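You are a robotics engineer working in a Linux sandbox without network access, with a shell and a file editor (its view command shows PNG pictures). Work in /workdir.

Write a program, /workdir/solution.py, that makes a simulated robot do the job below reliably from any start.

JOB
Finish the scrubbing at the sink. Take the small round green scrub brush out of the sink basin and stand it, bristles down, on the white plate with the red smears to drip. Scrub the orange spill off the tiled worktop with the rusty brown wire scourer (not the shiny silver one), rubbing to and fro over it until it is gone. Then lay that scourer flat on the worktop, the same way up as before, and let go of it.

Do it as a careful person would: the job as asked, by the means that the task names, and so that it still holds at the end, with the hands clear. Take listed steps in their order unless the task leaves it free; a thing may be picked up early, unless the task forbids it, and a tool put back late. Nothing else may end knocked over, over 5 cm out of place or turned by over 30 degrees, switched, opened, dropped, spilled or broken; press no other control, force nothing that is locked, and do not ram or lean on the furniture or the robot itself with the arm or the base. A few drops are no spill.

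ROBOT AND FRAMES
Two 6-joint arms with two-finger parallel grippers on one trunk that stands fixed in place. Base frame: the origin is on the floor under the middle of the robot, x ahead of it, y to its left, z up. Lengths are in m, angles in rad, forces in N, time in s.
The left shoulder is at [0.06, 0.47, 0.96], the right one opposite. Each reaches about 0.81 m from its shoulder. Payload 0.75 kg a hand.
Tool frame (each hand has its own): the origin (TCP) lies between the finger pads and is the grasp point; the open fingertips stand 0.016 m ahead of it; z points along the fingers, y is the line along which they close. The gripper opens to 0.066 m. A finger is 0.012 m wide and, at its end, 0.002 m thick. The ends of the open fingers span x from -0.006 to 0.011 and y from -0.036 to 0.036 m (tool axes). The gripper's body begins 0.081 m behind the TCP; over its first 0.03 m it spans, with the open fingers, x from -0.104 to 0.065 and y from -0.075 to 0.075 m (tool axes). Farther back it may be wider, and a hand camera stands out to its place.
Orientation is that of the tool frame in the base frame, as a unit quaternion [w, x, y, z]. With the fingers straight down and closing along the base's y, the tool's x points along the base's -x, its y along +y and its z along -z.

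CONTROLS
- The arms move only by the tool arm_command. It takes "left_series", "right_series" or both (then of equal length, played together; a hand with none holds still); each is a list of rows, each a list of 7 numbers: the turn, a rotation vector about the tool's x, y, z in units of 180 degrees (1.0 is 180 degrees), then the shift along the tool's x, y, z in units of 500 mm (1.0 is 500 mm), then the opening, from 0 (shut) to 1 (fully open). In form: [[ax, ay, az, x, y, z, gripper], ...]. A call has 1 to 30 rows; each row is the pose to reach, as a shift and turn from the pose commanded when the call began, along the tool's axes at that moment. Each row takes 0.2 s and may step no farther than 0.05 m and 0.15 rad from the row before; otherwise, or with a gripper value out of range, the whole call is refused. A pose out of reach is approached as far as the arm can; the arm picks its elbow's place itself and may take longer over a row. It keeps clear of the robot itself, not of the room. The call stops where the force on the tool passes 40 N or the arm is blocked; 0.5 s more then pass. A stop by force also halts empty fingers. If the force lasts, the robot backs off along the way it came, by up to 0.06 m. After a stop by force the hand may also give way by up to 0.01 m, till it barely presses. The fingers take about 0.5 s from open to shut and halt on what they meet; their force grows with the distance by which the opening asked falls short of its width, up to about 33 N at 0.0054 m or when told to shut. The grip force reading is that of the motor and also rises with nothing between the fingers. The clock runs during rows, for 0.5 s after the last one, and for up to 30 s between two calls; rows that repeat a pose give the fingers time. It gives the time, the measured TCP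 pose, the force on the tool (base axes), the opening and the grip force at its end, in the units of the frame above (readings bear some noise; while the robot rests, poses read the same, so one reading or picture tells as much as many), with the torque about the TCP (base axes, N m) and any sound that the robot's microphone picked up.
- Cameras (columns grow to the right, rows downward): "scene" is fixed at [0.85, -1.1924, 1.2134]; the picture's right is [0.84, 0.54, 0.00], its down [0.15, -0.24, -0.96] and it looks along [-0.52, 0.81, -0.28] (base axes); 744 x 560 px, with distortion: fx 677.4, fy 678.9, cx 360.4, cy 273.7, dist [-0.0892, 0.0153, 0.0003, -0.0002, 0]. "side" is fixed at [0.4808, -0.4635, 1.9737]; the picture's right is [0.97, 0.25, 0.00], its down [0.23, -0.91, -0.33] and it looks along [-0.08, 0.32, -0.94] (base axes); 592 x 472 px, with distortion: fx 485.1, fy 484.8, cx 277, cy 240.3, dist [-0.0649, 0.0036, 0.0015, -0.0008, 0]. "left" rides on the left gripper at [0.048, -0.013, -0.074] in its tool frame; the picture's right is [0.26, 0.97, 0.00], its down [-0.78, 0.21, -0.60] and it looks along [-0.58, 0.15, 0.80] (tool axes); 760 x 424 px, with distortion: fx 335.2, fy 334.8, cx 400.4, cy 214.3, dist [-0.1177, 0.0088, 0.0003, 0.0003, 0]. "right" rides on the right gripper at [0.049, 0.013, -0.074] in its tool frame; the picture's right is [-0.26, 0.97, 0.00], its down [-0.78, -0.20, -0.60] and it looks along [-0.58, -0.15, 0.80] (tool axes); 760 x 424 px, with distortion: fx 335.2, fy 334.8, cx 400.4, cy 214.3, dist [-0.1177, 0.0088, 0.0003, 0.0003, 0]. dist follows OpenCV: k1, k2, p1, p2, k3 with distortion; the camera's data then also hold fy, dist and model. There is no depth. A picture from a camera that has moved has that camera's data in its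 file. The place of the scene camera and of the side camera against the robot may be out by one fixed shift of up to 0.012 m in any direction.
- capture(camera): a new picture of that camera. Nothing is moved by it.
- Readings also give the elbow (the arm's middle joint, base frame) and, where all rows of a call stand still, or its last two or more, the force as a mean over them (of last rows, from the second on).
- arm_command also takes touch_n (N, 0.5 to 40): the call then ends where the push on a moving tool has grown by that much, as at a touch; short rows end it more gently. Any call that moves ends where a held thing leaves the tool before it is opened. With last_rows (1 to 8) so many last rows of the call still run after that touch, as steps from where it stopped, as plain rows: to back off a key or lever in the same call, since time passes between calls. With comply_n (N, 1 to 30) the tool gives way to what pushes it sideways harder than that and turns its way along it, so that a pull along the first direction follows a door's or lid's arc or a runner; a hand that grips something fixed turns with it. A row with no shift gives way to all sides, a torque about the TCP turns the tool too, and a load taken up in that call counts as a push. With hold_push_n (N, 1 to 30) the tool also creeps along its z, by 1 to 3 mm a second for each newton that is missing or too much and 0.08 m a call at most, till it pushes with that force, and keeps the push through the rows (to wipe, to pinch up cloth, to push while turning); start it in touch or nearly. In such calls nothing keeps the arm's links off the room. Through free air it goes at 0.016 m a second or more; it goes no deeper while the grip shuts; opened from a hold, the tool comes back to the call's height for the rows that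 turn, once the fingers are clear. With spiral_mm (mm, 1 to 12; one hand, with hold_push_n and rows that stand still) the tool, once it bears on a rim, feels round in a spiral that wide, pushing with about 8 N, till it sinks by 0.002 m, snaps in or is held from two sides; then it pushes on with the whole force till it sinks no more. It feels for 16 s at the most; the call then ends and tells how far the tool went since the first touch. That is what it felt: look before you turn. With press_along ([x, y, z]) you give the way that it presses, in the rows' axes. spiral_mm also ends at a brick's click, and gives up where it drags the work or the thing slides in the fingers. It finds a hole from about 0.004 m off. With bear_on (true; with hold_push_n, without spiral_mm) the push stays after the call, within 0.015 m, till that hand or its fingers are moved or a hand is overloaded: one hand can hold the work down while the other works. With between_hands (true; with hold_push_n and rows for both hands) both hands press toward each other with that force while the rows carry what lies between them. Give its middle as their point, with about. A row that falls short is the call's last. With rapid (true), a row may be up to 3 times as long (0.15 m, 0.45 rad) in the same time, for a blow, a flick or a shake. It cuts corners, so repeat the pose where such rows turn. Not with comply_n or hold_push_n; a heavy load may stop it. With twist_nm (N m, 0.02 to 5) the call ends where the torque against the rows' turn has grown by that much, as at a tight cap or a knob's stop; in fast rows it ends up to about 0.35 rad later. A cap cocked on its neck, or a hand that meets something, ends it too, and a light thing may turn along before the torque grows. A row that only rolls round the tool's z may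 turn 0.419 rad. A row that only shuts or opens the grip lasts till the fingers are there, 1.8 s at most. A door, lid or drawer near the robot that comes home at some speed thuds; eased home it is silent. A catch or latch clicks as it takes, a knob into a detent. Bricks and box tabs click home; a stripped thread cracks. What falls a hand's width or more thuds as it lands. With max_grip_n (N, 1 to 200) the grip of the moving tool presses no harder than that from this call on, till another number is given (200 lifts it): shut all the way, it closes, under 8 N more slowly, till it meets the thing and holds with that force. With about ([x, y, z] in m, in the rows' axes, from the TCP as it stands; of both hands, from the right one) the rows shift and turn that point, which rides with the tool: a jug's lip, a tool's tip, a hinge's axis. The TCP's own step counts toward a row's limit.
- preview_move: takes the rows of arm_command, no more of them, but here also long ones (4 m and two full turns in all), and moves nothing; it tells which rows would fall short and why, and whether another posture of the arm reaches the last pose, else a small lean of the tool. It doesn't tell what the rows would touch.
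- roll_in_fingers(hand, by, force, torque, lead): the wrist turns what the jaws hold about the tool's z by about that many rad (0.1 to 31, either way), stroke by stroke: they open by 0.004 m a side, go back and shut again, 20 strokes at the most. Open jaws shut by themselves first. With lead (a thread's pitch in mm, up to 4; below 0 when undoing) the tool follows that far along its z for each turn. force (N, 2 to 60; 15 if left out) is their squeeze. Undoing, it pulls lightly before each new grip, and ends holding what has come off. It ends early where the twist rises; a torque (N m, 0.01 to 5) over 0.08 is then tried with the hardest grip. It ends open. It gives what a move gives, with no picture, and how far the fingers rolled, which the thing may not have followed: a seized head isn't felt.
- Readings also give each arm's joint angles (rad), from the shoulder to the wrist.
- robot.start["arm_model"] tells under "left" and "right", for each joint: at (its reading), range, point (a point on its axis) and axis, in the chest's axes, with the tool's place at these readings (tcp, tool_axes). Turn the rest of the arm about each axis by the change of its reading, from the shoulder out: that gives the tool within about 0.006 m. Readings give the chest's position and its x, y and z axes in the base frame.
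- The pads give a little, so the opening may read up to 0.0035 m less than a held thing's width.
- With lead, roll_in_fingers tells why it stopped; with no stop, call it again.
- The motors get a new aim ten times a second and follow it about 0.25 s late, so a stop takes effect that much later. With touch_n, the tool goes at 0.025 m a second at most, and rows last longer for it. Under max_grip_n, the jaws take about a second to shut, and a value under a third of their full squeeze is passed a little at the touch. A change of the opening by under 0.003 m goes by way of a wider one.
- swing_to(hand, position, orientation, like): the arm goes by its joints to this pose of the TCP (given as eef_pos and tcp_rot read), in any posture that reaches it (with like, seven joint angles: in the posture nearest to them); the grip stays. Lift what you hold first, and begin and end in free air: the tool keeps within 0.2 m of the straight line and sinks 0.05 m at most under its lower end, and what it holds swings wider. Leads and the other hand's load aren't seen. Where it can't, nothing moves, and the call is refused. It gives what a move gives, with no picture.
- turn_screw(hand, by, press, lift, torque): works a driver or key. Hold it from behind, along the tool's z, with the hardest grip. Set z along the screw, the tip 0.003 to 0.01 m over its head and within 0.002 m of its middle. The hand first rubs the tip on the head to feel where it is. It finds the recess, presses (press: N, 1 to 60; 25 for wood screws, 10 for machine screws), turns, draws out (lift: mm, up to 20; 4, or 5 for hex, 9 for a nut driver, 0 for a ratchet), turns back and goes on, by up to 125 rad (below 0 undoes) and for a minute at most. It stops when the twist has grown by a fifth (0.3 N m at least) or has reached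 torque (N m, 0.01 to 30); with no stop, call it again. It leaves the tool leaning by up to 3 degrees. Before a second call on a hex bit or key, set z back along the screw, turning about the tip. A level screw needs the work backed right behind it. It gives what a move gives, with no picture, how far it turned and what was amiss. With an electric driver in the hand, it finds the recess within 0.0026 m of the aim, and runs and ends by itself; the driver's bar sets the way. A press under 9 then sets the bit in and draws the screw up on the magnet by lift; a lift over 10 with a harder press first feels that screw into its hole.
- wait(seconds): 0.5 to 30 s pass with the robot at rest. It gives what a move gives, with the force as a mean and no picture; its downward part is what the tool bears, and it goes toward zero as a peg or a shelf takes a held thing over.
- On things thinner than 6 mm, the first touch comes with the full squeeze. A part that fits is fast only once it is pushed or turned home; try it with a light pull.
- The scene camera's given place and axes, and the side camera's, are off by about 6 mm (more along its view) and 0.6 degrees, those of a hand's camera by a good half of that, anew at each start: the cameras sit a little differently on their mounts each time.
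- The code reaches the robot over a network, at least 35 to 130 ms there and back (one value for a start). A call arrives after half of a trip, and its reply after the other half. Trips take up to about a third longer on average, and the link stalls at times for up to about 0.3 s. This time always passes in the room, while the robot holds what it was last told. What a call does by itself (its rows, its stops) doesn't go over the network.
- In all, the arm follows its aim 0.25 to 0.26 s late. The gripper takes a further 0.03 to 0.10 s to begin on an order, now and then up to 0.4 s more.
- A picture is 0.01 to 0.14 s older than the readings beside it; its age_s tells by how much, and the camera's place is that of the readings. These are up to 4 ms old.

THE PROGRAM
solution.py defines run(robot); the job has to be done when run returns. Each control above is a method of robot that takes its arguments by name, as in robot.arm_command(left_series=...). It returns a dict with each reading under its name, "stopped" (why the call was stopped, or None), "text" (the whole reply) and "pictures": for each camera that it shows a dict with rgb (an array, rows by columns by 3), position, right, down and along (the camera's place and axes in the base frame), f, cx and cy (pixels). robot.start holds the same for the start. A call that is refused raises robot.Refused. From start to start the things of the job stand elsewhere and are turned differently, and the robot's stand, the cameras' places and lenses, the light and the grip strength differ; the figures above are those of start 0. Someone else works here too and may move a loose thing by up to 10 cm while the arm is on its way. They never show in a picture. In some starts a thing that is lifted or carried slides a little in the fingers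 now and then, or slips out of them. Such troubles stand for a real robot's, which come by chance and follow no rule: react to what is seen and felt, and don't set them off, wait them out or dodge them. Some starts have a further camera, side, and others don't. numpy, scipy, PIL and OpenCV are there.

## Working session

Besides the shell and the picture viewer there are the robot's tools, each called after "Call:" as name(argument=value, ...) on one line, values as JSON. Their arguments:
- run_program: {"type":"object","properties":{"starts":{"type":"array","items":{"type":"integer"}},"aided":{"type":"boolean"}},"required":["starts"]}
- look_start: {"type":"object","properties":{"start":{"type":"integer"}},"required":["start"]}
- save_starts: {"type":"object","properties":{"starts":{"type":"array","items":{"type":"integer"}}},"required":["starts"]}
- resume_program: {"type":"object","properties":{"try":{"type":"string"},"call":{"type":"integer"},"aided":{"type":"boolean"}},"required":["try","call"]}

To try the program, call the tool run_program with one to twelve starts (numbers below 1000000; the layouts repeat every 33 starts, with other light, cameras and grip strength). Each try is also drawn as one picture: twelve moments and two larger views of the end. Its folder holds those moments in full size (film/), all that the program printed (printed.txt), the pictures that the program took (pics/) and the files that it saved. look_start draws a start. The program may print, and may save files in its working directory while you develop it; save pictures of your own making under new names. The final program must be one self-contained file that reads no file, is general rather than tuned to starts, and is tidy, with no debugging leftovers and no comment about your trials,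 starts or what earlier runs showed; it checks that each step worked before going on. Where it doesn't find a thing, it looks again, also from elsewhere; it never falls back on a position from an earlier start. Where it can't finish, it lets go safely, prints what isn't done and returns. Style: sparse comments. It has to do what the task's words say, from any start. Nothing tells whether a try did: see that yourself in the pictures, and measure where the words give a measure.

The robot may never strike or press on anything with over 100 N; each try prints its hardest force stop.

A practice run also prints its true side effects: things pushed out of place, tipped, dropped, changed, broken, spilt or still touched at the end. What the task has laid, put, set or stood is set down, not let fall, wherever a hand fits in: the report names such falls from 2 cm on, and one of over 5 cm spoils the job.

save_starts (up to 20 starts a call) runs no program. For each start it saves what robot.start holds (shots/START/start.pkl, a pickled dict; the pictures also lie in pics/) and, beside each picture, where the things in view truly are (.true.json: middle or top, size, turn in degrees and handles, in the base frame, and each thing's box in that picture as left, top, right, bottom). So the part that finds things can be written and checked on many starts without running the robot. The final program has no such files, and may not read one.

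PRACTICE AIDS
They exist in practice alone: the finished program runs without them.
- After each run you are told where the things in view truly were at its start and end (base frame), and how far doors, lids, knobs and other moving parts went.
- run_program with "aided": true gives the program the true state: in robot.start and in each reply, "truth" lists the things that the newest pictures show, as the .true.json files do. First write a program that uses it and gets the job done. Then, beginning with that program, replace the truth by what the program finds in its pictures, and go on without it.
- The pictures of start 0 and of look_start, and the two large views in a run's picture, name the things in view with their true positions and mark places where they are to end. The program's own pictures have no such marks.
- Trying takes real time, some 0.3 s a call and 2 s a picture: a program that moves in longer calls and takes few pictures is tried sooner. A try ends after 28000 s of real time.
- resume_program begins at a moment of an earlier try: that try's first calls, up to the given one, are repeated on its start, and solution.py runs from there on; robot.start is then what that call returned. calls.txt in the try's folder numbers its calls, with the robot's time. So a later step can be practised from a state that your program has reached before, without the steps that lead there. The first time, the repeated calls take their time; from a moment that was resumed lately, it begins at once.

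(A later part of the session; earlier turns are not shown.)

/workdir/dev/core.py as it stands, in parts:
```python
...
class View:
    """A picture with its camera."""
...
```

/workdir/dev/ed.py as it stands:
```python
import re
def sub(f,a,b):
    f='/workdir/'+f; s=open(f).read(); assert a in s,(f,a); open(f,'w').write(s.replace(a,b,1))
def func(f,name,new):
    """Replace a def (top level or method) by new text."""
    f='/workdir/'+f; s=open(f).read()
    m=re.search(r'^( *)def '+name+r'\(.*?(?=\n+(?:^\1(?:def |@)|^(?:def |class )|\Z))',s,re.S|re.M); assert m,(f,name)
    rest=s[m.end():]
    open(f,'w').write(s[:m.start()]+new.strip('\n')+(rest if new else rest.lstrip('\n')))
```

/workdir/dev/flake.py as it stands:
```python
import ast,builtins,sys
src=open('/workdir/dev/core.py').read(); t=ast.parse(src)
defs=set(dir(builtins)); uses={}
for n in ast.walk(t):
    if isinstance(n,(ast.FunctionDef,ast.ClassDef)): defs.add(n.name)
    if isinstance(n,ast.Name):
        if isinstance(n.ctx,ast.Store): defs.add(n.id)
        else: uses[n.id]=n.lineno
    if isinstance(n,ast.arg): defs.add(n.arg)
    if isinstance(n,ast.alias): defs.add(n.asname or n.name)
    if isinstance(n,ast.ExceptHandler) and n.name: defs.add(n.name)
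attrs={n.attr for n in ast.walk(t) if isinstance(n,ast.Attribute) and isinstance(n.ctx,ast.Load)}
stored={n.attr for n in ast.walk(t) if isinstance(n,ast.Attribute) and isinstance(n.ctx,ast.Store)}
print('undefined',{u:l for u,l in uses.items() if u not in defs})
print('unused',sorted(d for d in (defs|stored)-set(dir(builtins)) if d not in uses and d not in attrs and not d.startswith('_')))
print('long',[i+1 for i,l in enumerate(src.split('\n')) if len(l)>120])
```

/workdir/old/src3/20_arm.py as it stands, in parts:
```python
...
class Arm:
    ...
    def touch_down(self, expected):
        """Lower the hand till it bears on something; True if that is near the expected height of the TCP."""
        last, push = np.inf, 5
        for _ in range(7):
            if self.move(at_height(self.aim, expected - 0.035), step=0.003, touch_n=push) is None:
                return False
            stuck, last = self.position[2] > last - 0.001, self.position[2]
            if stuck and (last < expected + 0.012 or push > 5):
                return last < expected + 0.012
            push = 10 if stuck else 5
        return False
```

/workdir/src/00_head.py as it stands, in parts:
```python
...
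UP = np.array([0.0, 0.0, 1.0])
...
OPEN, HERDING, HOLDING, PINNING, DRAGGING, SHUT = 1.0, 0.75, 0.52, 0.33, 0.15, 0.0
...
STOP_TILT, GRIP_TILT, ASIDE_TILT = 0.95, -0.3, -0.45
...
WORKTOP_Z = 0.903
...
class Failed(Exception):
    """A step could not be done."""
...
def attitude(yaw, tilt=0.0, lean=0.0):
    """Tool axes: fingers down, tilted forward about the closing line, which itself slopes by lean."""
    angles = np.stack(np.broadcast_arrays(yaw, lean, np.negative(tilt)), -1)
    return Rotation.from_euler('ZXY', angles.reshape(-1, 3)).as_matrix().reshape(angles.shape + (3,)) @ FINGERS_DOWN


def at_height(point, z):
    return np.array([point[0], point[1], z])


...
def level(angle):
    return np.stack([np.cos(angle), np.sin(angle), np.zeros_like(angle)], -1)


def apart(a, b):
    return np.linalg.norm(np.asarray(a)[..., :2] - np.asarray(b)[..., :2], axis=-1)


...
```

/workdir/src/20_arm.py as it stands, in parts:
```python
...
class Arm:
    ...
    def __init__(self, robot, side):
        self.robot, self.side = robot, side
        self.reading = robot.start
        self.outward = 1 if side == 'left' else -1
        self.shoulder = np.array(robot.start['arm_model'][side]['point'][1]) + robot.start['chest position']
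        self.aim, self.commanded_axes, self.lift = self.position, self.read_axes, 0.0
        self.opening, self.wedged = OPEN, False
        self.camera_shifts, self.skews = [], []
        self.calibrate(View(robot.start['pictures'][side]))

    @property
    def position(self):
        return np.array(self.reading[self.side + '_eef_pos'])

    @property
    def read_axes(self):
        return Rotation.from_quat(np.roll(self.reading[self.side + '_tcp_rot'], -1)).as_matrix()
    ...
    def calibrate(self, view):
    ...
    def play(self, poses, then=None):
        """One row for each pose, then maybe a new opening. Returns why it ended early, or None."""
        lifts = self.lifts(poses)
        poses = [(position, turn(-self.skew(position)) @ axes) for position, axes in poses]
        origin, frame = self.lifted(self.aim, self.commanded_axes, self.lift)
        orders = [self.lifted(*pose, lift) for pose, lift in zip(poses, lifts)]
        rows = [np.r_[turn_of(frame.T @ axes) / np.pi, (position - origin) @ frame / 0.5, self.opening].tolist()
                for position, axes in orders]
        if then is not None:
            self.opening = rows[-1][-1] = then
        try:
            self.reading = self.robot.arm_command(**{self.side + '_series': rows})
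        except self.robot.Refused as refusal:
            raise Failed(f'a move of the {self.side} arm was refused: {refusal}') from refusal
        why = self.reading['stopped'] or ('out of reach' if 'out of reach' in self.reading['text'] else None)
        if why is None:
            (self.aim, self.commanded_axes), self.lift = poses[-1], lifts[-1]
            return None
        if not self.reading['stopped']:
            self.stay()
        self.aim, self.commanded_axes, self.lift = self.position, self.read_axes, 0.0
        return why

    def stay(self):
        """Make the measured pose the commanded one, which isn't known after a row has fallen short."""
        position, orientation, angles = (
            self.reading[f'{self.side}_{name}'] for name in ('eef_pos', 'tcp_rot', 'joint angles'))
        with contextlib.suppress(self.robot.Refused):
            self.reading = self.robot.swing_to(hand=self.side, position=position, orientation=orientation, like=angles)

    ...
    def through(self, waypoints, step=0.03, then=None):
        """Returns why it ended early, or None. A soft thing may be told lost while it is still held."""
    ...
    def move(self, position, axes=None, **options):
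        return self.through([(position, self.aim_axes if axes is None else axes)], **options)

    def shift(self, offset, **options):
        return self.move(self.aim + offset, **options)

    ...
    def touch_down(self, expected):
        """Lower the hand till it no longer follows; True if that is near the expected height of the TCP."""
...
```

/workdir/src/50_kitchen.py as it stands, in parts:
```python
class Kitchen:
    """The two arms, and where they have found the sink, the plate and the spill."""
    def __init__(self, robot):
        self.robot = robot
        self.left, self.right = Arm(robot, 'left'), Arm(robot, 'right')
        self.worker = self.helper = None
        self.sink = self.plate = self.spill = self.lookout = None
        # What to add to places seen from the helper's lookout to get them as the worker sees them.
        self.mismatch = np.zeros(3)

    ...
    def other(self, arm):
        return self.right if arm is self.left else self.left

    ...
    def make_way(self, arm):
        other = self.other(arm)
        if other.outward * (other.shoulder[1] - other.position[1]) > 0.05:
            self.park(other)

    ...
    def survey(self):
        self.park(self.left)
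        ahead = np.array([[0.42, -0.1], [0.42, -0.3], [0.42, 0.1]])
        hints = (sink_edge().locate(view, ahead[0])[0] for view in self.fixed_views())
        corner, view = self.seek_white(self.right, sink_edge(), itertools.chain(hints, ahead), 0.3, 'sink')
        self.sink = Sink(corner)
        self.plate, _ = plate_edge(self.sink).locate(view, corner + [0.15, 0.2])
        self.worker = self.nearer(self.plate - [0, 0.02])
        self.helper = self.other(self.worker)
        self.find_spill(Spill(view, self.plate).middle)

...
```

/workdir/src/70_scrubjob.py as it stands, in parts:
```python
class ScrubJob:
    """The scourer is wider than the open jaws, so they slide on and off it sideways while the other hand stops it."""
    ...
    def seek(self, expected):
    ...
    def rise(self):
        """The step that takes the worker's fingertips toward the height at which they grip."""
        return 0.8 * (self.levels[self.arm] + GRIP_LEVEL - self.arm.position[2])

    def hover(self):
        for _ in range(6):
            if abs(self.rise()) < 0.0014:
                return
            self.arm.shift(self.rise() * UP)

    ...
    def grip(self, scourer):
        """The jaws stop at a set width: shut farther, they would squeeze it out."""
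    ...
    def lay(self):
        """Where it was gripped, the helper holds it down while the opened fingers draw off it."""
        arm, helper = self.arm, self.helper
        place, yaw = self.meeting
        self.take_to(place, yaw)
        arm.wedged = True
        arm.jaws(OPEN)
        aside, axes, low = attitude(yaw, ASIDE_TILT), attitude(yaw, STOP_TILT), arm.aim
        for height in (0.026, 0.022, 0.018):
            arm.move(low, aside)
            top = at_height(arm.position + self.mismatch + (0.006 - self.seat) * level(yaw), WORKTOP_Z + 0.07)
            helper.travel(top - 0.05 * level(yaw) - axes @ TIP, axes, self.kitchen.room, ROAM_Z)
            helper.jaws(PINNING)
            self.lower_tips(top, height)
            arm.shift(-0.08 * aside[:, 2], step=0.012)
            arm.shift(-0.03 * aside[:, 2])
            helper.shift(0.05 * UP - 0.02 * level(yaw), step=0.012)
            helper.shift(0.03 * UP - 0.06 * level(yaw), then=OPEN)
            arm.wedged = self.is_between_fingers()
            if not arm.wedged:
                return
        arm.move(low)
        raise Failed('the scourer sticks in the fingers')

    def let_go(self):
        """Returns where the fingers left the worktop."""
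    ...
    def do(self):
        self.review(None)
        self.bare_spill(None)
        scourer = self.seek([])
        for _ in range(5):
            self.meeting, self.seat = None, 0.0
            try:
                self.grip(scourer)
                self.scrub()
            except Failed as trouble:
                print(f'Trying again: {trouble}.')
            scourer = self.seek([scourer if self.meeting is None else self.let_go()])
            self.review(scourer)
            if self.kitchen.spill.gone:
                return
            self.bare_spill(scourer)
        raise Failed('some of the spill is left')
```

```bash
cd /workdir; cat > dev/p.py <<'E'
from ed import *
sub('src/20_arm.py','''        if not self.reading['stopped']:
            self.stay()
        self.aim, self.commanded_axes, self.lift = self.position, self.read_axes, 0.0
        return why
''','''        if self.reading['stopped']:
            self.other.adopt(self.reading)
        else:
            self.stay()
        self.adopt(self.reading)
        return why
''')
sub('src/20_arm.py','''        self.robot, self.side = robot, side
        self.reading = robot.start
''','''        self.robot, self.side, self.other = robot, side, None
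''')
sub('src/20_arm.py','''        self.aim, self.commanded_axes, self.lift = self.position, self.read_axes, 0.0
        self.opening, self.wedged = OPEN, False
        self.camera_shifts, self.skews = [], []
        self.calibrate(View(robot.start['pictures'][side]))
''','''        self.opening, self.wedged = OPEN, False
        self.camera_shifts, self.skews = [], []
        self.adopt(robot.start)
        self.calibrate(View(robot.start['pictures'][side]))

    def adopt(self, reading):
        """At the start and after a stop of either arm, the measured pose is the commanded one."""
        self.reading = reading
        self.aim, self.commanded_axes, self.lift = self.position, self.read_axes, 0.0
''')
sub('src/50_kitchen.py','''        self.worker = self.helper = None
''','''        self.left.other, self.right.other = self.right, self.left
        self.worker = self.helper = None
''')
func('src/50_kitchen.py','other','')
sub('src/50_kitchen.py','other = self.other(arm)','other = arm.other')
sub('src/50_kitchen.py','self.other(self.worker)','self.worker.other')
sub('src/70_scrubjob.py','''        for height in (0.026, 0.022, 0.018):
            arm.move(low, aside)
            top = at_height(arm.position + self.mismatch + (0.006 - self.seat) * level(yaw), WORKTOP_Z + 0.07)
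''','''        past_pads = np.clip(0.003 - self.seat, -0.006, 0.008)
        for height in (0.026, 0.022, 0.018):
            arm.move(low, aside)
            top = at_height(arm.position + self.mismatch + past_pads * level(yaw), WORKTOP_Z + 0.07)
''')
sub('src/70_scrubjob.py','''        for _ in range(5):
            self.meeting''','''        for _ in range(7):
            self.meeting''')
E
cd dev; python3 p.py; cd ..; cat > dev/e16.py <<'E'
VARIANTS = {'tilt': [(-0.12, 0), (0.08, 0), (-0.12, 0), (0, 0)], 'yaw': [(0, 0.18), (0, -0.18), (0, 0.18), (0, 0)],
            'both': [(-0.12, 0.15), (0.08, -0.15), (-0.12, 0.15), (0, 0)], 'anchor': None}
def _advance(self, yaw):
    arm, helper, start = self.arm, self.helper, self.arm.aim
    rocks = VARIANTS[self.variant]; self.trace = []
    if rocks is None:
        arm.touch_down(self.levels[arm]); arm.shift(-0.008 * UP)
        z = helper.position[2]
    for _ in range(14):
        ahead = self.ahead(yaw)
        self.trace.append('%.0f(%.0f,%.0f)' % (ahead * 1e3, (arm.position - arm.aim) @ level(yaw) * 1e3, (helper.aim - helper.position) @ level(yaw) * 1e3))
        if ahead < -0.001 or apart(arm.aim, start) > 0.1:
            break
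        step = np.clip(0.8 * ahead + 0.002, 0.003, 0.018)
        if rocks is None:
            helper.shift(step * level(yaw) + np.clip(z - helper.position[2], -0.004, 0.004) * UP, step=0.005)
            arm.reading = helper.reading
            continue
        if ahead > 0.017:
            self.hover()
        goal = arm.aim - step * level(yaw) + np.clip(self.rise(), -0.0025, 0.0025) * UP
        arm.through([(goal, attitude(yaw + twist, GRIP_TILT + rock)) for rock, twist in rocks], 0.005)
    if not -0.019 < ahead < 0.008:
        raise Failed('the scourer did not come between the fingers')
    if rocks is None: self.hover()
    return ahead
ScrubJob.advance = _advance
def _run(robot):
    k = Kitchen(robot); k.survey(); job = ScrubJob(k)
    scourer = job.seek([]); out = []
    rng = np.random.default_rng(int(scourer[0] * 1e6))
    for job.variant in np.concatenate([rng.permutation(list(VARIANTS)) for _ in range(2)]):
        job.meeting, job.seat, job.trace = None, 0.0, []
        try:
            job.grip(scourer); arm = job.arm
            t = [t['centre'] for t in robot.capture(camera=arm.side)['truth'] if 'rusty' in t['name']]
            res = 'seat %.0f F%.0f h%.0f sz%.0f' % (job.seat * 1e3, arm.squeeze, (arm.position[2] - job.levels[arm]) * 1e3, t[0][2] * 1e3 - 920)
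        except Failed as e:
            res = 'FAIL ' + str(e)[-28:]
        out.append(' '.join([job.variant, *job.trace[2:], res]))
        open('cases.txt', 'w').write('\n'.join(out) + '\n')
        scourer = job.seek([scourer if job.meeting is None else job.let_go()])
E
dev/build.sh dev/dbg.py dev/e16.py; python3 dev/flake.py
```

```text
undefined {}
unused []
long []
```

```bash
cd /workdir; ls; cat dev/e16.py; wc -l src/*.py; ls runs | tail -5
```

```text
__pycache__
dev
old
pics
runs
shots
solution.py
src
start0
VARIANTS = {'tilt': [(-0.12, 0), (0.08, 0), (-0.12, 0), (0, 0)], 'yaw': [(0, 0.18), (0, -0.18), (0, 0.18), (0, 0)],
            'both': [(-0.12, 0.15), (0.08, -0.15), (-0.12, 0.15), (0, 0)], 'anchor': None}
def _advance(self, yaw):
    arm, helper, start = self.arm, self.helper, self.arm.aim
    rocks = VARIANTS[self.variant]; self.trace = []
    if rocks is None:
        arm.touch_down(self.levels[arm]); arm.shift(-0.008 * UP)
        z = helper.position[2]
    for _ in range(14):
        ahead = self.ahead(yaw)
        self.trace.append('%.0f(%.0f,%.0f)' % (ahead * 1e3, (arm.position - arm.aim) @ level(yaw) * 1e3, (helper.aim - helper.position) @ level(yaw) * 1e3))
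        if ahead < -0.001 or apart(arm.aim, start) > 0.1:
            break
        step = np.clip(0.8 * ahead + 0.002, 0.003, 0.018)
        if rocks is None:
            helper.shift(step * level(yaw) + np.clip(z - helper.position[2], -0.004, 0.004) * UP, step=0.005)
            arm.reading = helper.reading
            continue
        if ahead > 0.017:
            self.hover()
        goal = arm.aim - step * level(yaw) + np.clip(self.rise(), -0.0025, 0.0025) * UP
        arm.through([(goal, attitude(yaw + twist, GRIP_TILT + rock)) for rock, twist in rocks], 0.005)
    if not -0.019 < ahead < 0.008:
        raise Failed('the scourer did not come between the fingers')
    if rocks is None: self.hover()
    return ahead
ScrubJob.advance = _advance
def _run(robot):
    k = Kitchen(robot); k.survey(); job = ScrubJob(k)
    scourer = job.seek([]); out = []
    rng = np.random.default_rng(int(scourer[0] * 1e6))
    for job.variant in np.concatenate([rng.permutation(list(VARIANTS)) for _ in range(2)]):
        job.meeting, job.seat, job.trace = None, 0.0, []
        try:
            job.grip(scourer); arm = job.arm
            t = [t['centre'] for t in robot.capture(camera=arm.side)['truth'] if 'rusty' in t['name']]
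            res = 'seat %.0f F%.0f h%.0f sz%.0f' % (job.seat * 1e3, arm.squeeze, (arm.position[2] - job.levels[arm]) * 1e3, t[0][2] * 1e3 - 920)
        except Failed as e:
            res = 'FAIL ' + str(e)[-28:]
        out.append(' '.join([job.variant, *job.trace[2:], res]))
        open('cases.txt', 'w').write('\n'.join(out) + '\n')
        scourer = job.seek([scourer if job.meeting is None else job.let_go()])
  113 src/00_head.py
   82 src/10_view.py
   52 src/15_blobs.py
  325 src/20_arm.py
   60 src/30_brush.py
   73 src/31_white.py
   70 src/32_scourer.py
   54 src/33_spill.py
  145 src/40_plan.py
  109 src/50_kitchen.py
  158 src/60_brushjob.py
  297 src/70_scrubjob.py
   17 src/90_run.py
 1555 total
069_start138
069_start139
069_start140
069_start146
069_start15
```

```bash
cd /workdir; cat src/00_head.py src/20_arm.py src/70_scrubjob.py
```

```text
"""Stand the scrub brush on the plate, scrub the spill away and lay the scourer down."""
import contextlib
import itertools
import re

import cv2
import numpy as np
from scipy.optimize import least_squares
from scipy.spatial import KDTree
from scipy.spatial.transform import Rotation

UP = np.array([0.0, 0.0, 1.0])
FINGERS_DOWN = np.diag([-1.0, 1.0, -1.0])

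# The robot.
UPPER_ARM, FOREARM, HAND = 0.306, 0.3, 0.2
WRIST_REACH, LOWEST_ELBOW = 0.59, 0.045
SHOULDER_DRAG = 0.026
FULL_OPENING = 0.066
OPEN, HERDING, HOLDING, PINNING, DRAGGING, SHUT = 1.0, 0.75, 0.52, 0.33, 0.15, 0.0
FINGERTIP = 0.016
PAD = np.array([0.003, 0.0, 0.0])
BRUSH_SEAT = np.array([0.002, 0.0, -0.006])
TIP = np.array([0.004, 0.0, FINGERTIP])
EYE = np.array([0.0485, -0.013, -0.074])
TIP_CORNERS = np.array([[0.009, -0.0338, FINGERTIP], [0.009, 0.0338, FINGERTIP]])
HAND_SPHERES = np.array(
    [[x, y, -0.096, 0.016] for x in (-0.02, 0.02) for y in (-0.06, 0.0, 0.06)]
    + [[0.0, -0.045, -0.06, 0.022], [0.0, 0.045, -0.06, 0.022], [0.05, 0.0, -0.08, 0.018],
       [-0.082, 0.0, -0.112, 0.03], [0.0, 0.0, -0.14, 0.03], [0.0, 0.0, -0.2, 0.028]])

CARRY_Z = 0.985
ROAM_Z = 1.02
STOP_TILT, GRIP_TILT, ASIDE_TILT = 0.95, -0.3, -0.45
ROCKING = (-0.12, 0.08, -0.12, 0.0)
STOP_GAP = 0.055
HERDING_LEAD = 0.036
GRIP_LEVEL = 0.0055
PLATE_GAP = 0.024
LEAST_SQUEEZE = 5.0
EDGE_MARGIN = 0.028

# The furniture's sizes; those of the sink count from its near left corner.
WORKTOP_Z = 0.903
RIM_Z = 0.915
BASIN_Z = 0.696
BASIN_MIDDLE = np.array([0.24, -0.33])
BASIN_HALF = np.array([0.193, 0.28])
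SPOUT = np.array([0.268, -0.335, 1.155])
LEDGE = np.array([0.034, -0.038])
FRONT_EDGE = -0.14
FRONT_STEP = np.array([-0.05, 0.095])

# The things' sizes; outlines are (height, radius).
BRUSH_HALF = np.array([0.0325, 0.029])
BRUSH_HEIGHT, BRUSH_GRIP_HEIGHT = 0.054, 0.028
BRUSH_CAP = [(0.031, 0.985), (0.034, 0.98), (0.038, 0.95), (0.042, 0.895), (0.049, 0.765), (0.0525, 0.62), (0.054, 0.2)]
BRUSH_BAND = [(0.02, 1.0), (0.0308, 1.0)]
PLATE_RADIUS = 0.0993
PLATE_HEIGHT = 0.02
WELL_Z = WORKTOP_Z + 0.005
SCOURER_RADIUS, DENTED_RADIUS = 0.037, 0.033
SCOURER_Z = WORKTOP_Z + 0.0175
SPECK = 0.006 ** 2


class Failed(Exception):
    """A step could not be done."""


def turn(vector):
    return Rotation.from_rotvec(vector).as_matrix()


def turn_of(matrix):
    return Rotation.from_matrix(matrix).as_rotvec()


def attitude(yaw, tilt=0.0, lean=0.0):
    """Tool axes: fingers down, tilted forward about the closing line, which itself slopes by lean."""
    angles = np.stack(np.broadcast_arrays(yaw, lean, np.negative(tilt)), -1)
    return Rotation.from_euler('ZXY', angles.reshape(-1, 3)).as_matrix().reshape(angles.shape + (3,)) @ FINGERS_DOWN


def at_height(point, z):
    return np.array([point[0], point[1], z])


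def unit(vector):
    return vector / np.maximum(np.linalg.norm(vector, axis=-1, keepdims=True), 1e-9)


def heading(angle):
    return np.stack([np.cos(angle), np.sin(angle)], -1)


def level(angle):
    return np.stack([np.cos(angle), np.sin(angle), np.zeros_like(angle)], -1)


def apart(a, b):
    return np.linalg.norm(np.asarray(a)[..., :2] - np.asarray(b)[..., :2], axis=-1)


def box_distance(points, middle, half, radius):
    """Signed distance from a rounded rectangle, negative inside."""
    beyond = np.abs(points[..., :2] - middle) - half + radius
    return np.linalg.norm(np.maximum(beyond, 0), axis=-1) + np.minimum(beyond.max(-1), 0) - radius


def lathe(outline, count=48):
    ring = heading(np.linspace(0, 2 * np.pi, count, endpoint=False))
    return np.concatenate([np.c_[ring * radius, np.full(count, z)] for z, radius in outline])
def find_tip_corners(view, position, axes):
    """Pixels of the open fingertips' corners, or None where they don't stand out."""
    bright = cv2.GaussianBlur(view.rgb.max(-1).astype(np.float32), (0, 0), 0.7)
    corners, half, zoom = [], 36, 3
    for corner in TIP_CORNERS:
        u, v = view.project(position + axes @ (corner - [0.005, 0, 0])).astype(int) - half
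        patch = cv2.resize(bright[v:v + 2 * half, u:u + 2 * half], None, fx=zoom, fy=zoom,
                           interpolation=cv2.INTER_CUBIC)
        dark, light = np.percentile(patch, [3, 70])
        fingers = blobs(patch < dark + 0.4 * (light - dark), 100)
        if light < 1.6 * dark + 15 or not fingers:
            return None
        pixels = (cv2.convexHull(outline_of(fingers[0]))[:, 0] + 0.5) / zoom - 0.5 + [u, v]
        rays = view.rays(pixels) @ axes
        eye = (view.position - position) @ axes
        points = eye + rays * (FINGERTIP - eye[2]) / rays[:, 2:]
        pixel = pixels[np.argmax(points[:, 0] - 0.6 * np.sign(corner[1]) * points[:, 1])]
        if np.abs(pixel - [u + half, v + half]).max() > half - 2:
            return None
        corners.append(pixel)
    return np.array(corners)


def camera_shift(view, position, axes):
    """How far a hand's camera sits from its given place (tool axes), told by the fingertips."""
    corners = find_tip_corners(view, position, axes)
    if corners is None:
        return None
    fit = least_squares(lambda shift: np.r_[
        (view.project(position + (TIP_CORNERS - shift) @ axes.T) - corners).ravel(), shift / 0.004],
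        np.zeros(3), x_scale=0.001)
    return fit.x if fit.cost < 12 else None


def finger_mask(view, position, axes, width):
    """The part of a hand camera's picture that the fingers cover."""
    mask = np.zeros(view.hidden.shape, np.uint8)
    tip = np.array([[0.009, 0.0008, 0.016], [0.009, 0.003, 0.016], [-0.001, 0.003, 0.016], [-0.001, 0.0008, 0.016]])
    root = np.array([[0.019, 0.003, -0.05], [0.027, 0.036, -0.05], [-0.02, 0.036, -0.05], [-0.02, 0.003, -0.05]])
    finger = np.concatenate([tip + (root - tip) * along for along in np.linspace(0, 1.4, 29)])
    for sign in (-1, 1):
        points = (finger + [0, width / 2, 0]) * [1, sign, 1]
        pixels = view.project(position + points @ axes.T)
        cv2.fillConvexPoly(mask, cv2.convexHull(pixels[pixels[:, 0] > -1e3].astype(np.int32)), 1)
    return mask > 0


class Arm:
    """One arm, moved by poses in the base frame."""

    def __init__(self, robot, side):
        self.robot, self.side, self.other = robot, side, None
        self.outward = 1 if side == 'left' else -1
        self.shoulder = np.array(robot.start['arm_model'][side]['point'][1]) + robot.start['chest position']
        self.opening, self.wedged = OPEN, False
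        self.camera_shifts, self.skews = [], []
        self.adopt(robot.start)
        self.calibrate(View(robot.start['pictures'][side]))

    def adopt(self, reading):
        """At the start and after a stop of either arm, the measured pose is the commanded one."""
        self.reading = reading
        self.aim, self.commanded_axes, self.lift = self.position, self.read_axes, 0.0

    @property
    def position(self):
        return np.array(self.reading[self.side + '_eef_pos'])

    @property
    def read_axes(self):
        return Rotation.from_quat(np.roll(self.reading[self.side + '_tcp_rot'], -1)).as_matrix()

    @property
    def axes(self):
        return turn(self.skew(self.position)) @ self.read_axes

    @property
    def aim_axes(self):
        return turn(self.skew(self.aim)) @ self.commanded_axes

    @property
    def width(self):
        return self.reading[self.side + '_grip_width']

    @property
    def squeeze(self):
        return self.reading[self.side + '_finger_force']

    @property
    def has_lost_hold(self):
        return self.width < 0.045 if self.opening == SHUT else self.opening == HOLDING and self.squeeze < LEAST_SQUEEZE

    def bearing(self, point):
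        return np.arctan2(point[1] - self.shoulder[1], point[0] - self.shoulder[0])

    def swivel(self, position, axes):
        """The hand's yaw, counted from the arm's own plane."""
        return np.angle((axes[..., 1, 1] - 1j * axes[..., 0, 1]) / np.exp(1j * self.bearing(position)))

    def skew(self, position):
        """The hand's true turn against its readings, which stays the same in the arm's own plane."""
        roll, pitch, yaw = np.median(self.skews, axis=0) if self.skews else np.zeros(3)
        across = unit(np.cross(UP, position - self.shoulder))
        return roll * np.cross(across, UP) + pitch * across + yaw * UP

    def posture(self, position, axes):
        """Elbow, wrist and whether the pose is well within reach; also for arrays of poses."""
        fingers = unit(axes[..., 2] - np.cross(self.skew(position), axes[..., 2]))
        wrist = position - HAND * fingers
        span = wrist - self.shoulder
        length = np.linalg.norm(span, axis=-1, keepdims=True)
        across = unit(np.cross(UP, span))
        along = (length ** 2 + UPPER_ARM ** 2 - FOREARM ** 2) / (2 * length)
        rise = np.sqrt(np.maximum(UPPER_ARM ** 2 - along ** 2, 0))
        elbow = self.shoulder + (along * span + rise * np.cross(span, across)) / length
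        forearm = unit(wrist - elbow)
        bend = np.arccos(np.clip((forearm * fingers).sum(-1), -1, 1))
        hinge = unit(np.cross(forearm, fingers))
        reached = ((length[..., 0] < WRIST_REACH) & (apart(wrist, self.shoulder) > 0.14)
                   & (elbow[..., 2] > self.shoulder[2] + LOWEST_ELBOW) & (bend > 0.2) & (bend < 2.1)
                   & ((hinge * across).sum(-1) > -0.1) & ((hinge * axes[..., 1]).sum(-1) > -0.8))
        return elbow, wrist, reached

    def reaches(self, position, axes):
        return self.posture(position, axes)[2]

    def upright(self, position, yaw):
        """Tool axes with the fingers as nearly straight down as the reach allows."""
        hinge = np.cross(np.r_[heading(self.bearing(position)), 0], UP)
        axes = turn(hinge * np.arange(0, 0.6, 0.015)[:, None]) @ attitude(yaw)
        reached = self.reaches(position, axes)
        return axes[np.argmax(reached) if reached.any() else -1]

    def clearance(self, position, axes, distance):
        """Least gap between the hand or forearm and the room, whose distance function is given."""
        elbow, wrist, _ = self.posture(position, axes)
        hand = position[..., None, :] + np.einsum('...ij,kj->...ki', axes, HAND_SPHERES[:, :3])
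        along = np.linspace(0.05, 1, 14)
        forearm = wrist[..., None, :] + (elbow - wrist)[..., None, :] * along[:, None]
        return np.minimum((distance(hand) - HAND_SPHERES[:, 3]).min(-1),
                          (distance(forearm) - np.where(along < 0.4, 0.025, 0.017)).min(-1))

    def look(self):
        return self.calibrate(View(self.robot.capture(camera=self.side)['pictures'][self.side]))

    def calibrate(self, view):
        position, axes = self.position, self.read_axes
        wide_open = self.width > FULL_OPENING - 0.0008
        shift = camera_shift(view, position, axes) if wide_open and len(self.camera_shifts) < 7 else None
        if shift is not None:
            self.camera_shifts.append(shift)
        if self.camera_shifts:
            view.position += axes @ np.median(self.camera_shifts, axis=0)
        view.hidden |= finger_mask(view, position, axes, self.width)
        view.pivot, view.slack = position, 0.018 if len(self.skews) > 2 else 0.04
        skew = self.skew(position)
        view.correct(skew)
        rotation = view.square_up() if wide_open and position[2] > CARRY_Z else None
        if rotation is not None:
            self.skews.append((skew + rotation) @ turn(UP * self.bearing(position)))
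        view.slack = 0.018
        return view

    def cover(self, view, position, axes):
        """The part of another camera's picture that this arm and what it holds may hide."""
        elbow, wrist, _ = self.posture(position, axes)
        centres = np.r_[position + HAND_SPHERES[:, :3] @ axes.T, np.linspace(wrist, elbow, 12),
                        [position - 0.035 * axes[:, 2], position + 0.01 * axes[:, 0]]]
        return view.behind(centres, np.r_[HAND_SPHERES[:, 3] + 0.012, np.full(12, 0.03), 0.045, 0.05])

    def lifted(self, position, axes, lift):
        swing = turn(lift * unit(np.cross(position - self.shoulder, UP)))
        return self.shoulder + swing @ (position - self.shoulder), swing @ axes

    def lifts(self, poses):
        """By what angle to lead the shoulder, which drags while it rises."""
        positions, frames = map(np.array, zip((self.aim, self.aim_axes), *poses))
        elbows = self.posture(positions, frames)[0] - self.shoulder
        slopes = np.arctan2(elbows[:, 2], (elbows * level(self.bearing(positions.T))).sum(1))
        lifts = [self.lift]
        for rise in np.diff(slopes):
            lifts.append(np.clip(lifts[-1] + 2 * rise, 0, SHOULDER_DRAG))
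        return lifts[1:]

    def play(self, poses, then=None):
        """One row for each pose, then maybe a new opening. Returns why it ended early, or None."""
        lifts = self.lifts(poses)
        poses = [(position, turn(-self.skew(position)) @ axes) for position, axes in poses]
        origin, frame = self.lifted(self.aim, self.commanded_axes, self.lift)
        orders = [self.lifted(*pose, lift) for pose, lift in zip(poses, lifts)]
        rows = [np.r_[turn_of(frame.T @ axes) / np.pi, (position - origin) @ frame / 0.5, self.opening].tolist()
                for position, axes in orders]
        if then is not None:
            self.opening = rows[-1][-1] = then
        try:
            self.reading = self.robot.arm_command(**{self.side + '_series': rows})
        except self.robot.Refused as refusal:
            raise Failed(f'a move of the {self.side} arm was refused: {refusal}') from refusal
        why = self.reading['stopped'] or ('out of reach' if 'out of reach' in self.reading['text'] else None)
        if why is None:
            (self.aim, self.commanded_axes), self.lift = poses[-1], lifts[-1]
            return None
        if self.reading['stopped']:
            self.other.adopt(self.reading)
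        else:
            self.stay()
        self.adopt(self.reading)
        return why

    def stay(self):
        """Make the measured pose the commanded one, which isn't known after a row has fallen short."""
        position, orientation, angles = (
            self.reading[f'{self.side}_{name}'] for name in ('eef_pos', 'tcp_rot', 'joint angles'))
        with contextlib.suppress(self.robot.Refused):
            self.reading = self.robot.swing_to(hand=self.side, position=position, orientation=orientation, like=angles)

    def poses(self, waypoints, step):
        """Straight lines from the aim through (position, axes) waypoints, kept within the arm's length."""
        poses, start, start_axes = [], self.aim, self.aim_axes
        for position, axes in waypoints:
            rotation = turn_of(axes @ start_axes.T)
            count = int(np.ceil(max(np.linalg.norm(position - start) / step, np.linalg.norm(rotation) / 0.11) - 1e-6))
            for share in np.linspace(0, 1, count + 1)[1:]:
                between, between_axes = start + (position - start) * share, turn(rotation * share) @ start_axes
                span = self.posture(between, between_axes)[1] - self.shoulder
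< truncated lines 339-428 >
...longer follows; True if that is near the expected height of the TCP."""
        missed = 0.0
        while (height := self.position[2]) > expected - 0.02:
            step = np.clip(0.5 * (height - expected), 0.004, 0.02)
            why = self.shift(-step * UP, step=0.005)
            sunk = height - self.position[2]
            missed = 0.0 if sunk > 0.6 * step else missed + step - sunk
            near = self.position[2] < expected + 0.012
            if why or missed > (0.006 if near else 0.025):
                return near
        return False
class ScrubJob:
    """The scourer is wider than the open jaws, so they slide on and off it sideways while the other hand stops it."""

    def __init__(self, kitchen):
        self.kitchen = kitchen
        self.arm, self.helper = kitchen.worker, kitchen.helper
        self.lag, self.seat = 0.004, 0.0
        self.meeting = self.mismatch = None
        self.plate_goal = kitchen.spill.first_plate
        # The height at which each TCP reads when its fingertips touch the worktop.
        self.levels = {self.arm: WORKTOP_Z + FINGERTIP, self.helper: WORKTOP_Z + FINGERTIP}

    def seek(self, expected):
        kitchen = self.kitchen
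        around = [[-0.01, 0.35], [0.1, 0.35], [-0.04, 0.15], [-0.01, 0.5], [-0.06, 0.3], [0.06, 0.2], [0.25, 0.4]]
        for place in [*expected, *(kitchen.sink.corner + around)]:
            view = kitchen.look_at(kitchen.nearer(place), at_height(place, SCOURER_Z), 0.32)
            scourer = find_scourer(view, place, 0.22, least=0.7)
            if scourer is not None and apart(scourer, kitchen.plate) > PLATE_RADIUS:
                return scourer
        raise Failed('the rusty scourer was not found')

    def watch(self, arm, guess, reach):
        view = arm.look()
        view.position -= UP * (self.levels[arm] - FINGERTIP - WORKTOP_Z)
        scourer = find_scourer(view, guess, reach)
        if scourer is None:
            raise Failed('the scourer is no longer where it was')
        return scourer

    def land(self, arm, spot, axes):
        arm.settle(at_height(spot, WORKTOP_Z + 0.06), axes, 0.005)
        arm.shift(at_height(spot, self.levels[arm] + 0.01) - arm.position, step=0.015)
        if self.kitchen.sink.margin(spot) > 0.02:
            if not arm.touch_down(WORKTOP_Z + FINGERTIP):
                raise Failed('the fingers did not get down to the worktop')
            self.levels[arm] = arm.position[2]

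    def course(self, start, end, plate_gap):
        """Places along the worktop that keep off the plate and the edge."""
        line = np.linspace(start[:2], end[:2], int(apart(start, end) / 0.027) + 2)
        return self.kitchen.sink.inland(skirt(line, self.kitchen.plate, PLATE_RADIUS + plate_gap))

    def skim(self, arm, places, yaws, height, **options):
        """Along the worktop, with the fingertips that far above it."""
        spots = [at_height(place, self.levels[arm] - self.lag + height) for place in places]
        yaws = np.broadcast_to(yaws, len(spots))
        return arm.through([(spot, arm.upright(spot, yaw)) for spot, yaw in zip(spots, yaws)], **options)

    def back_off(self, arm, way):
        arm.through([(arm.aim + way + rise * UP, arm.aim_axes) for rise in (0.003, 0.07)], 0.015)

    def push_plate(self, goal):
        kitchen = self.kitchen
        arm, yaw, back = plan_push([self.arm], kitchen.plate, goal, PLATE_RADIUS, [], blind=True)
        behind = (PLATE_RADIUS + 0.002) * back - attitude(yaw) @ TIP
        spot = at_height(kitchen.plate + behind[:2], WORKTOP_Z + 0.07) + 0.025 * back
        arm.travel(spot, arm.upright(spot, yaw), kitchen.room, ROAM_Z)
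        self.land(arm, spot, arm.upright(spot, yaw))
        self.skim(arm, np.array([kitchen.plate, goal]) + behind[:2], yaw, 0.004, step=0.006)
        self.back_off(arm, 0.025 * back)

    def review(self, scourer):
        """Look at the spill with the worker out of the way."""
        kitchen = self.kitchen
        kitchen.park(self.arm)
        view = kitchen.overlook()
        if scourer is not None:
            view.hidden |= view.behind([scourer], [SCOURER_RADIUS + 0.015])
        kitchen.spill.review(view, kitchen.plate)

    def bare_spill(self, scourer):
        """Where the spill runs under the plate, ease that off it, no farther than needed from its first place."""
        kitchen, spill = self.kitchen, self.kitchen.spill
        places = spill.first_plate + np.arange(0, 0.14, 0.002)[:, None] * unit(spill.first_plate - spill.middle)
        for _ in range(10):
            if spill.gap(kitchen.plate) > PLATE_GAP / 2:
                return
            self.plate_goal = next((place for place in places if spill.gap(place) > PLATE_GAP), places[-1])
            self.push_plate(self.plate_goal)
            self.review(scourer)
        raise Failed('the plate could not be moved off the spill')

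    def peek(self, arm, guess, yaw, reach):
        above = at_height(guess + 0.01 * level(yaw), WORKTOP_Z + 0.08)
        arm.travel(above, arm.upright(above, yaw), self.kitchen.room, CARRY_Z)
        return self.watch(arm, guess, reach)

    def herd(self, arm, scourer, place, yaw, back):
        """Push the scourer to the place with narrowed fingers, so that opening them frees it."""
        self.kitchen.make_way(arm)
        seen = self.peek(arm, scourer, yaw, 0.04)
        if apart(seen, scourer) > 0.03:
            raise Failed('the scourer has been moved')
        spot = seen + 0.045 * back
        self.land(arm, spot, arm.upright(spot, yaw))
        self.skim(arm, [spot], yaw, GRIP_LEVEL)
        arm.jaws(HERDING)
        goal = place if apart(scourer, place) > 0.025 else seen - 0.005 * back
        self.skim(arm, self.course(seen, goal, 0.055) + HERDING_LEAD * back[:2], yaw, GRIP_LEVEL, step=0.015)
        arm.jaws(OPEN)

    def fetch(self, scourer):
        """Bring it, before the worker's open fingers, to where both hands reach it. Returns the worker's yaw."""
        kitchen, arm = self.kitchen, self.arm
        for _ in range(4):
            place, yaw = plan_meeting(arm, self.helper, kitchen.sink, kitchen.plate, scourer)
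            in_line = unit(scourer - place) @ level(yaw) > 0.85
            within_reach = arm.reaches(scourer + 0.04 * level(yaw) + 0.04 * UP, attitude(yaw))
            if apart(scourer, place) < 0.025 or (in_line and within_reach):
                self.herd(arm, scourer, place, yaw, level(yaw))
                return yaw
            pusher, yaw, back = plan_push((arm, self.helper), scourer, place, HERDING_LEAD, [kitchen.plate])
            self.herd(pusher, scourer, place, yaw, back)
            self.back_off(pusher, 0.01 * back)
            scourer = self.peek(pusher, place, yaw, 0.06)
        raise Failed('the scourer would not be pushed within reach')

    def ahead(self, yaw):
        """How far the scourer's middle lies before the worker's pads."""
        pads = self.arm.position + self.arm.axes @ PAD
        offset = (pads - self.watch(self.arm, pads, 0.06)) @ turn(UP * yaw)
        if abs(offset[1]) > 0.015:
            raise Failed('the scourer has got away sideways')
        return offset[0]

    def lower_tips(self, place, height):
        """Bring the helper's fingertips down on the place from above."""
        helper, axes = self.helper, self.helper.aim_axes
        position = at_height(place, WORKTOP_Z + height) - axes @ TIP
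        helper.move(position + 0.025 * UP, then=PINNING)
        helper.settle(position + 0.02 * UP, axes, 0.005)
        for _ in range(3):
            if helper.position[2] > position[2] + 0.002:
                helper.shift((position - helper.position) * UP, step=0.01)

    def set_stop(self, yaw):
        """Hold the helper's fingertips just beyond the scourer, aimed by its own camera."""
        helper, axes, back = self.helper, attitude(yaw, STOP_TILT), level(yaw)
        guess = at_height(self.arm.position + self.arm.axes @ PAD - self.ahead(yaw) * back, SCOURER_Z)
        helper.travel(guess - (STOP_GAP + 0.03) * back + 0.035 * UP - axes @ TIP, axes, self.kitchen.room, ROAM_Z)
        scourer = sight_scourer(helper.look(), guess)
        if scourer is None:
            raise Failed('the helping hand does not see the scourer')
        self.meeting, self.mismatch = (self.arm.position, yaw), scourer - guess
        self.lower_tips(scourer - STOP_GAP * back, 0.016)

    def rise(self):
        """The step that takes the worker's fingertips toward the height at which they grip."""
        return 0.8 * (self.levels[self.arm] + GRIP_LEVEL - self.arm.position[2])

    def hover(self):
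        for _ in range(6):
            if abs(self.rise()) < 0.0014:
                return
            self.arm.shift(self.rise() * UP)

    def advance(self, yaw):
        """Rock the open fingers along the stopped scourer to its middle. Returns how far ahead this is then."""
        arm, start = self.arm, self.arm.aim
        for _ in range(14):
            ahead = self.ahead(yaw)
            if ahead < -0.001 or apart(arm.aim, start) > 0.1:
                break
            if ahead > 0.017:
                self.hover()
            step = np.clip(0.8 * ahead + 0.002, 0.003, 0.018)
            goal = arm.aim - step * level(yaw) + np.clip(self.rise(), -0.0025, 0.0025) * UP
            arm.through([(goal, attitude(yaw, GRIP_TILT + rock)) for rock in ROCKING], 0.005)
        if not -0.019 < ahead < 0.008:
            raise Failed('the scourer did not come between the fingers')
        return ahead

    def grip(self, scourer):
        """The jaws stop at a set width: shut farther, they would squeeze it out."""
        arm, helper = self.arm, self.helper
        yaw = self.fetch(scourer)
        arm.move(arm.aim, attitude(yaw, GRIP_TILT))
        self.hover()
        self.set_stop(yaw)
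        try:
            ahead = self.advance(yaw)
            self.meeting = arm.position, yaw
            self.mismatch = helper.position + helper.axes @ TIP + (DENTED_RADIUS + ahead) * level(yaw) - arm.position
            arm.jaws(HOLDING)
        finally:
            helper.shift(-0.025 * level(yaw), step=0.01)
            helper.shift(0.04 * UP - 0.03 * level(yaw), step=0.015, then=OPEN)
        arm.move(arm.aim, attitude(yaw))
        self.check_hold()
        self.seat = self.ahead(yaw)

    def check_hold(self):
        if self.arm.has_lost_hold:
            raise Failed('the scourer is not in the fingers')

    def is_between_fingers(self):
        arm = self.arm
        return find_scourer(arm.look(), arm.position, 0.025, arm.position[2]) is not None

    def take_to(self, place, yaw):
        arm = self.arm
        first_yaw = arm.bearing(arm.aim) + arm.swivel(arm.aim, arm.aim_axes)
        course = self.course(arm.aim, place, 0.025)
        self.skim(arm, course[1:], np.linspace(first_yaw, yaw, len(course))[1:], 0.004)

    def rub(self, gap):
        kitchen, arm, spill = self.kitchen, self.arm, self.kitchen.spill
        plates = [kitchen.plate, self.plate_goal]
        for lane in plan_lanes(arm, spill, kitchen.sink, plates, gap, 0.01 + self.seat):
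            yaw = arm.bearing(lane[0])
            if apart(arm.aim, arm.shoulder) > apart(lane[0], arm.shoulder) - 0.005:
                self.take_to(lane[0] - 0.01 * heading(yaw), yaw)
            strokes = np.concatenate([lane[1:], lane[::-1]] * 2)
            for height in (0.0015, 0.003):
                self.take_to(lane[0], yaw)
                self.check_hold()
                cut_short = self.skim(arm, strokes, arm.bearing(strokes.T), height)
                self.check_hold()
                if not cut_short:
                    self.lag += np.clip(arm.position[2] - self.levels[arm] - 0.003, -0.001, 0.004)
                    break

    def inspect(self, view):
        """How much of the spill the helper still sees, with the worker now on this side of it and now on that."""
        kitchen, spill = self.kitchen, self.kitchen.spill
        unseen = spill.dirty
        for _ in range(2):
            if unseen.any():
                aside = plan_aside(self.arm, view, spill.points[unseen], kitchen.sink, kitchen.plate)
                self.take_to(aside, self.arm.bearing(aside))
                self.check_hold()
                unseen = unseen & ~spill.review(kitchen.look_out()[0], kitchen.plate)
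        return (spill.dirty & ~unseen).sum()

    def scrub(self):
        """Rub what is left, each time nearer the plate, unless this grip does little."""
        spill, (view, _) = self.kitchen.spill, self.kitchen.look_out()
        for gap in (0.034, 0.029, 0.024, 0.024):
            if (before := spill.dirty.sum()) == 0:
                return
            self.rub(gap)
            if not 0 < self.inspect(view) < max(0.7 * before, 0.1 * spill.ever_dirty.sum()):
                return

    def lay(self):
        """Where it was gripped, the helper holds it down while the opened fingers draw off it."""
        arm, helper = self.arm, self.helper
        place, yaw = self.meeting
        self.take_to(place, yaw)
        arm.wedged = True
        arm.jaws(OPEN)
        aside, axes, low = attitude(yaw, ASIDE_TILT), attitude(yaw, STOP_TILT), arm.aim
        past_pads = np.clip(0.003 - self.seat, -0.006, 0.008)
        for height in (0.026, 0.022, 0.018):
            arm.move(low, aside)
            top = at_height(arm.position + self.mismatch + past_pads * level(yaw), WORKTOP_Z + 0.07)
            helper.travel(top - 0.05 * level(yaw) - axes @ TIP, axes, self.kitchen.room, ROAM_Z)
            helper.jaws(PINNING)
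            self.lower_tips(top, height)
            arm.shift(-0.08 * aside[:, 2], step=0.012)
            arm.shift(-0.03 * aside[:, 2])
            helper.shift(0.05 * UP - 0.02 * level(yaw), step=0.012)
            helper.shift(0.03 * UP - 0.06 * level(yaw), then=OPEN)
            arm.wedged = self.is_between_fingers()
            if not arm.wedged:
                return
        arm.move(low)
        raise Failed('the scourer sticks in the fingers')

    def let_go(self):
        """Returns where the fingers left the worktop."""
        arm = self.arm
        if arm.squeeze > LEAST_SQUEEZE or self.is_between_fingers():
            self.lay()
            return self.meeting[0]
        arm.jaws(OPEN)
        arm.shift(0.06 * UP, step=0.015)
        return arm.position

    def do(self):
        self.review(None)
        self.bare_spill(None)
        scourer = self.seek([])
        for _ in range(7):
            self.meeting, self.seat = None, 0.0
            try:
                self.grip(scourer)
                self.scrub()
            except Failed as trouble:
                print(f'Trying again: {trouble}.')
            scourer = self.seek([scourer if self.meeting is None else self.let_go()])
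            self.review(scourer)
            if self.kitchen.spill.gone:
                return
            self.bare_spill(scourer)
        raise Failed('some of the spill is left')
```

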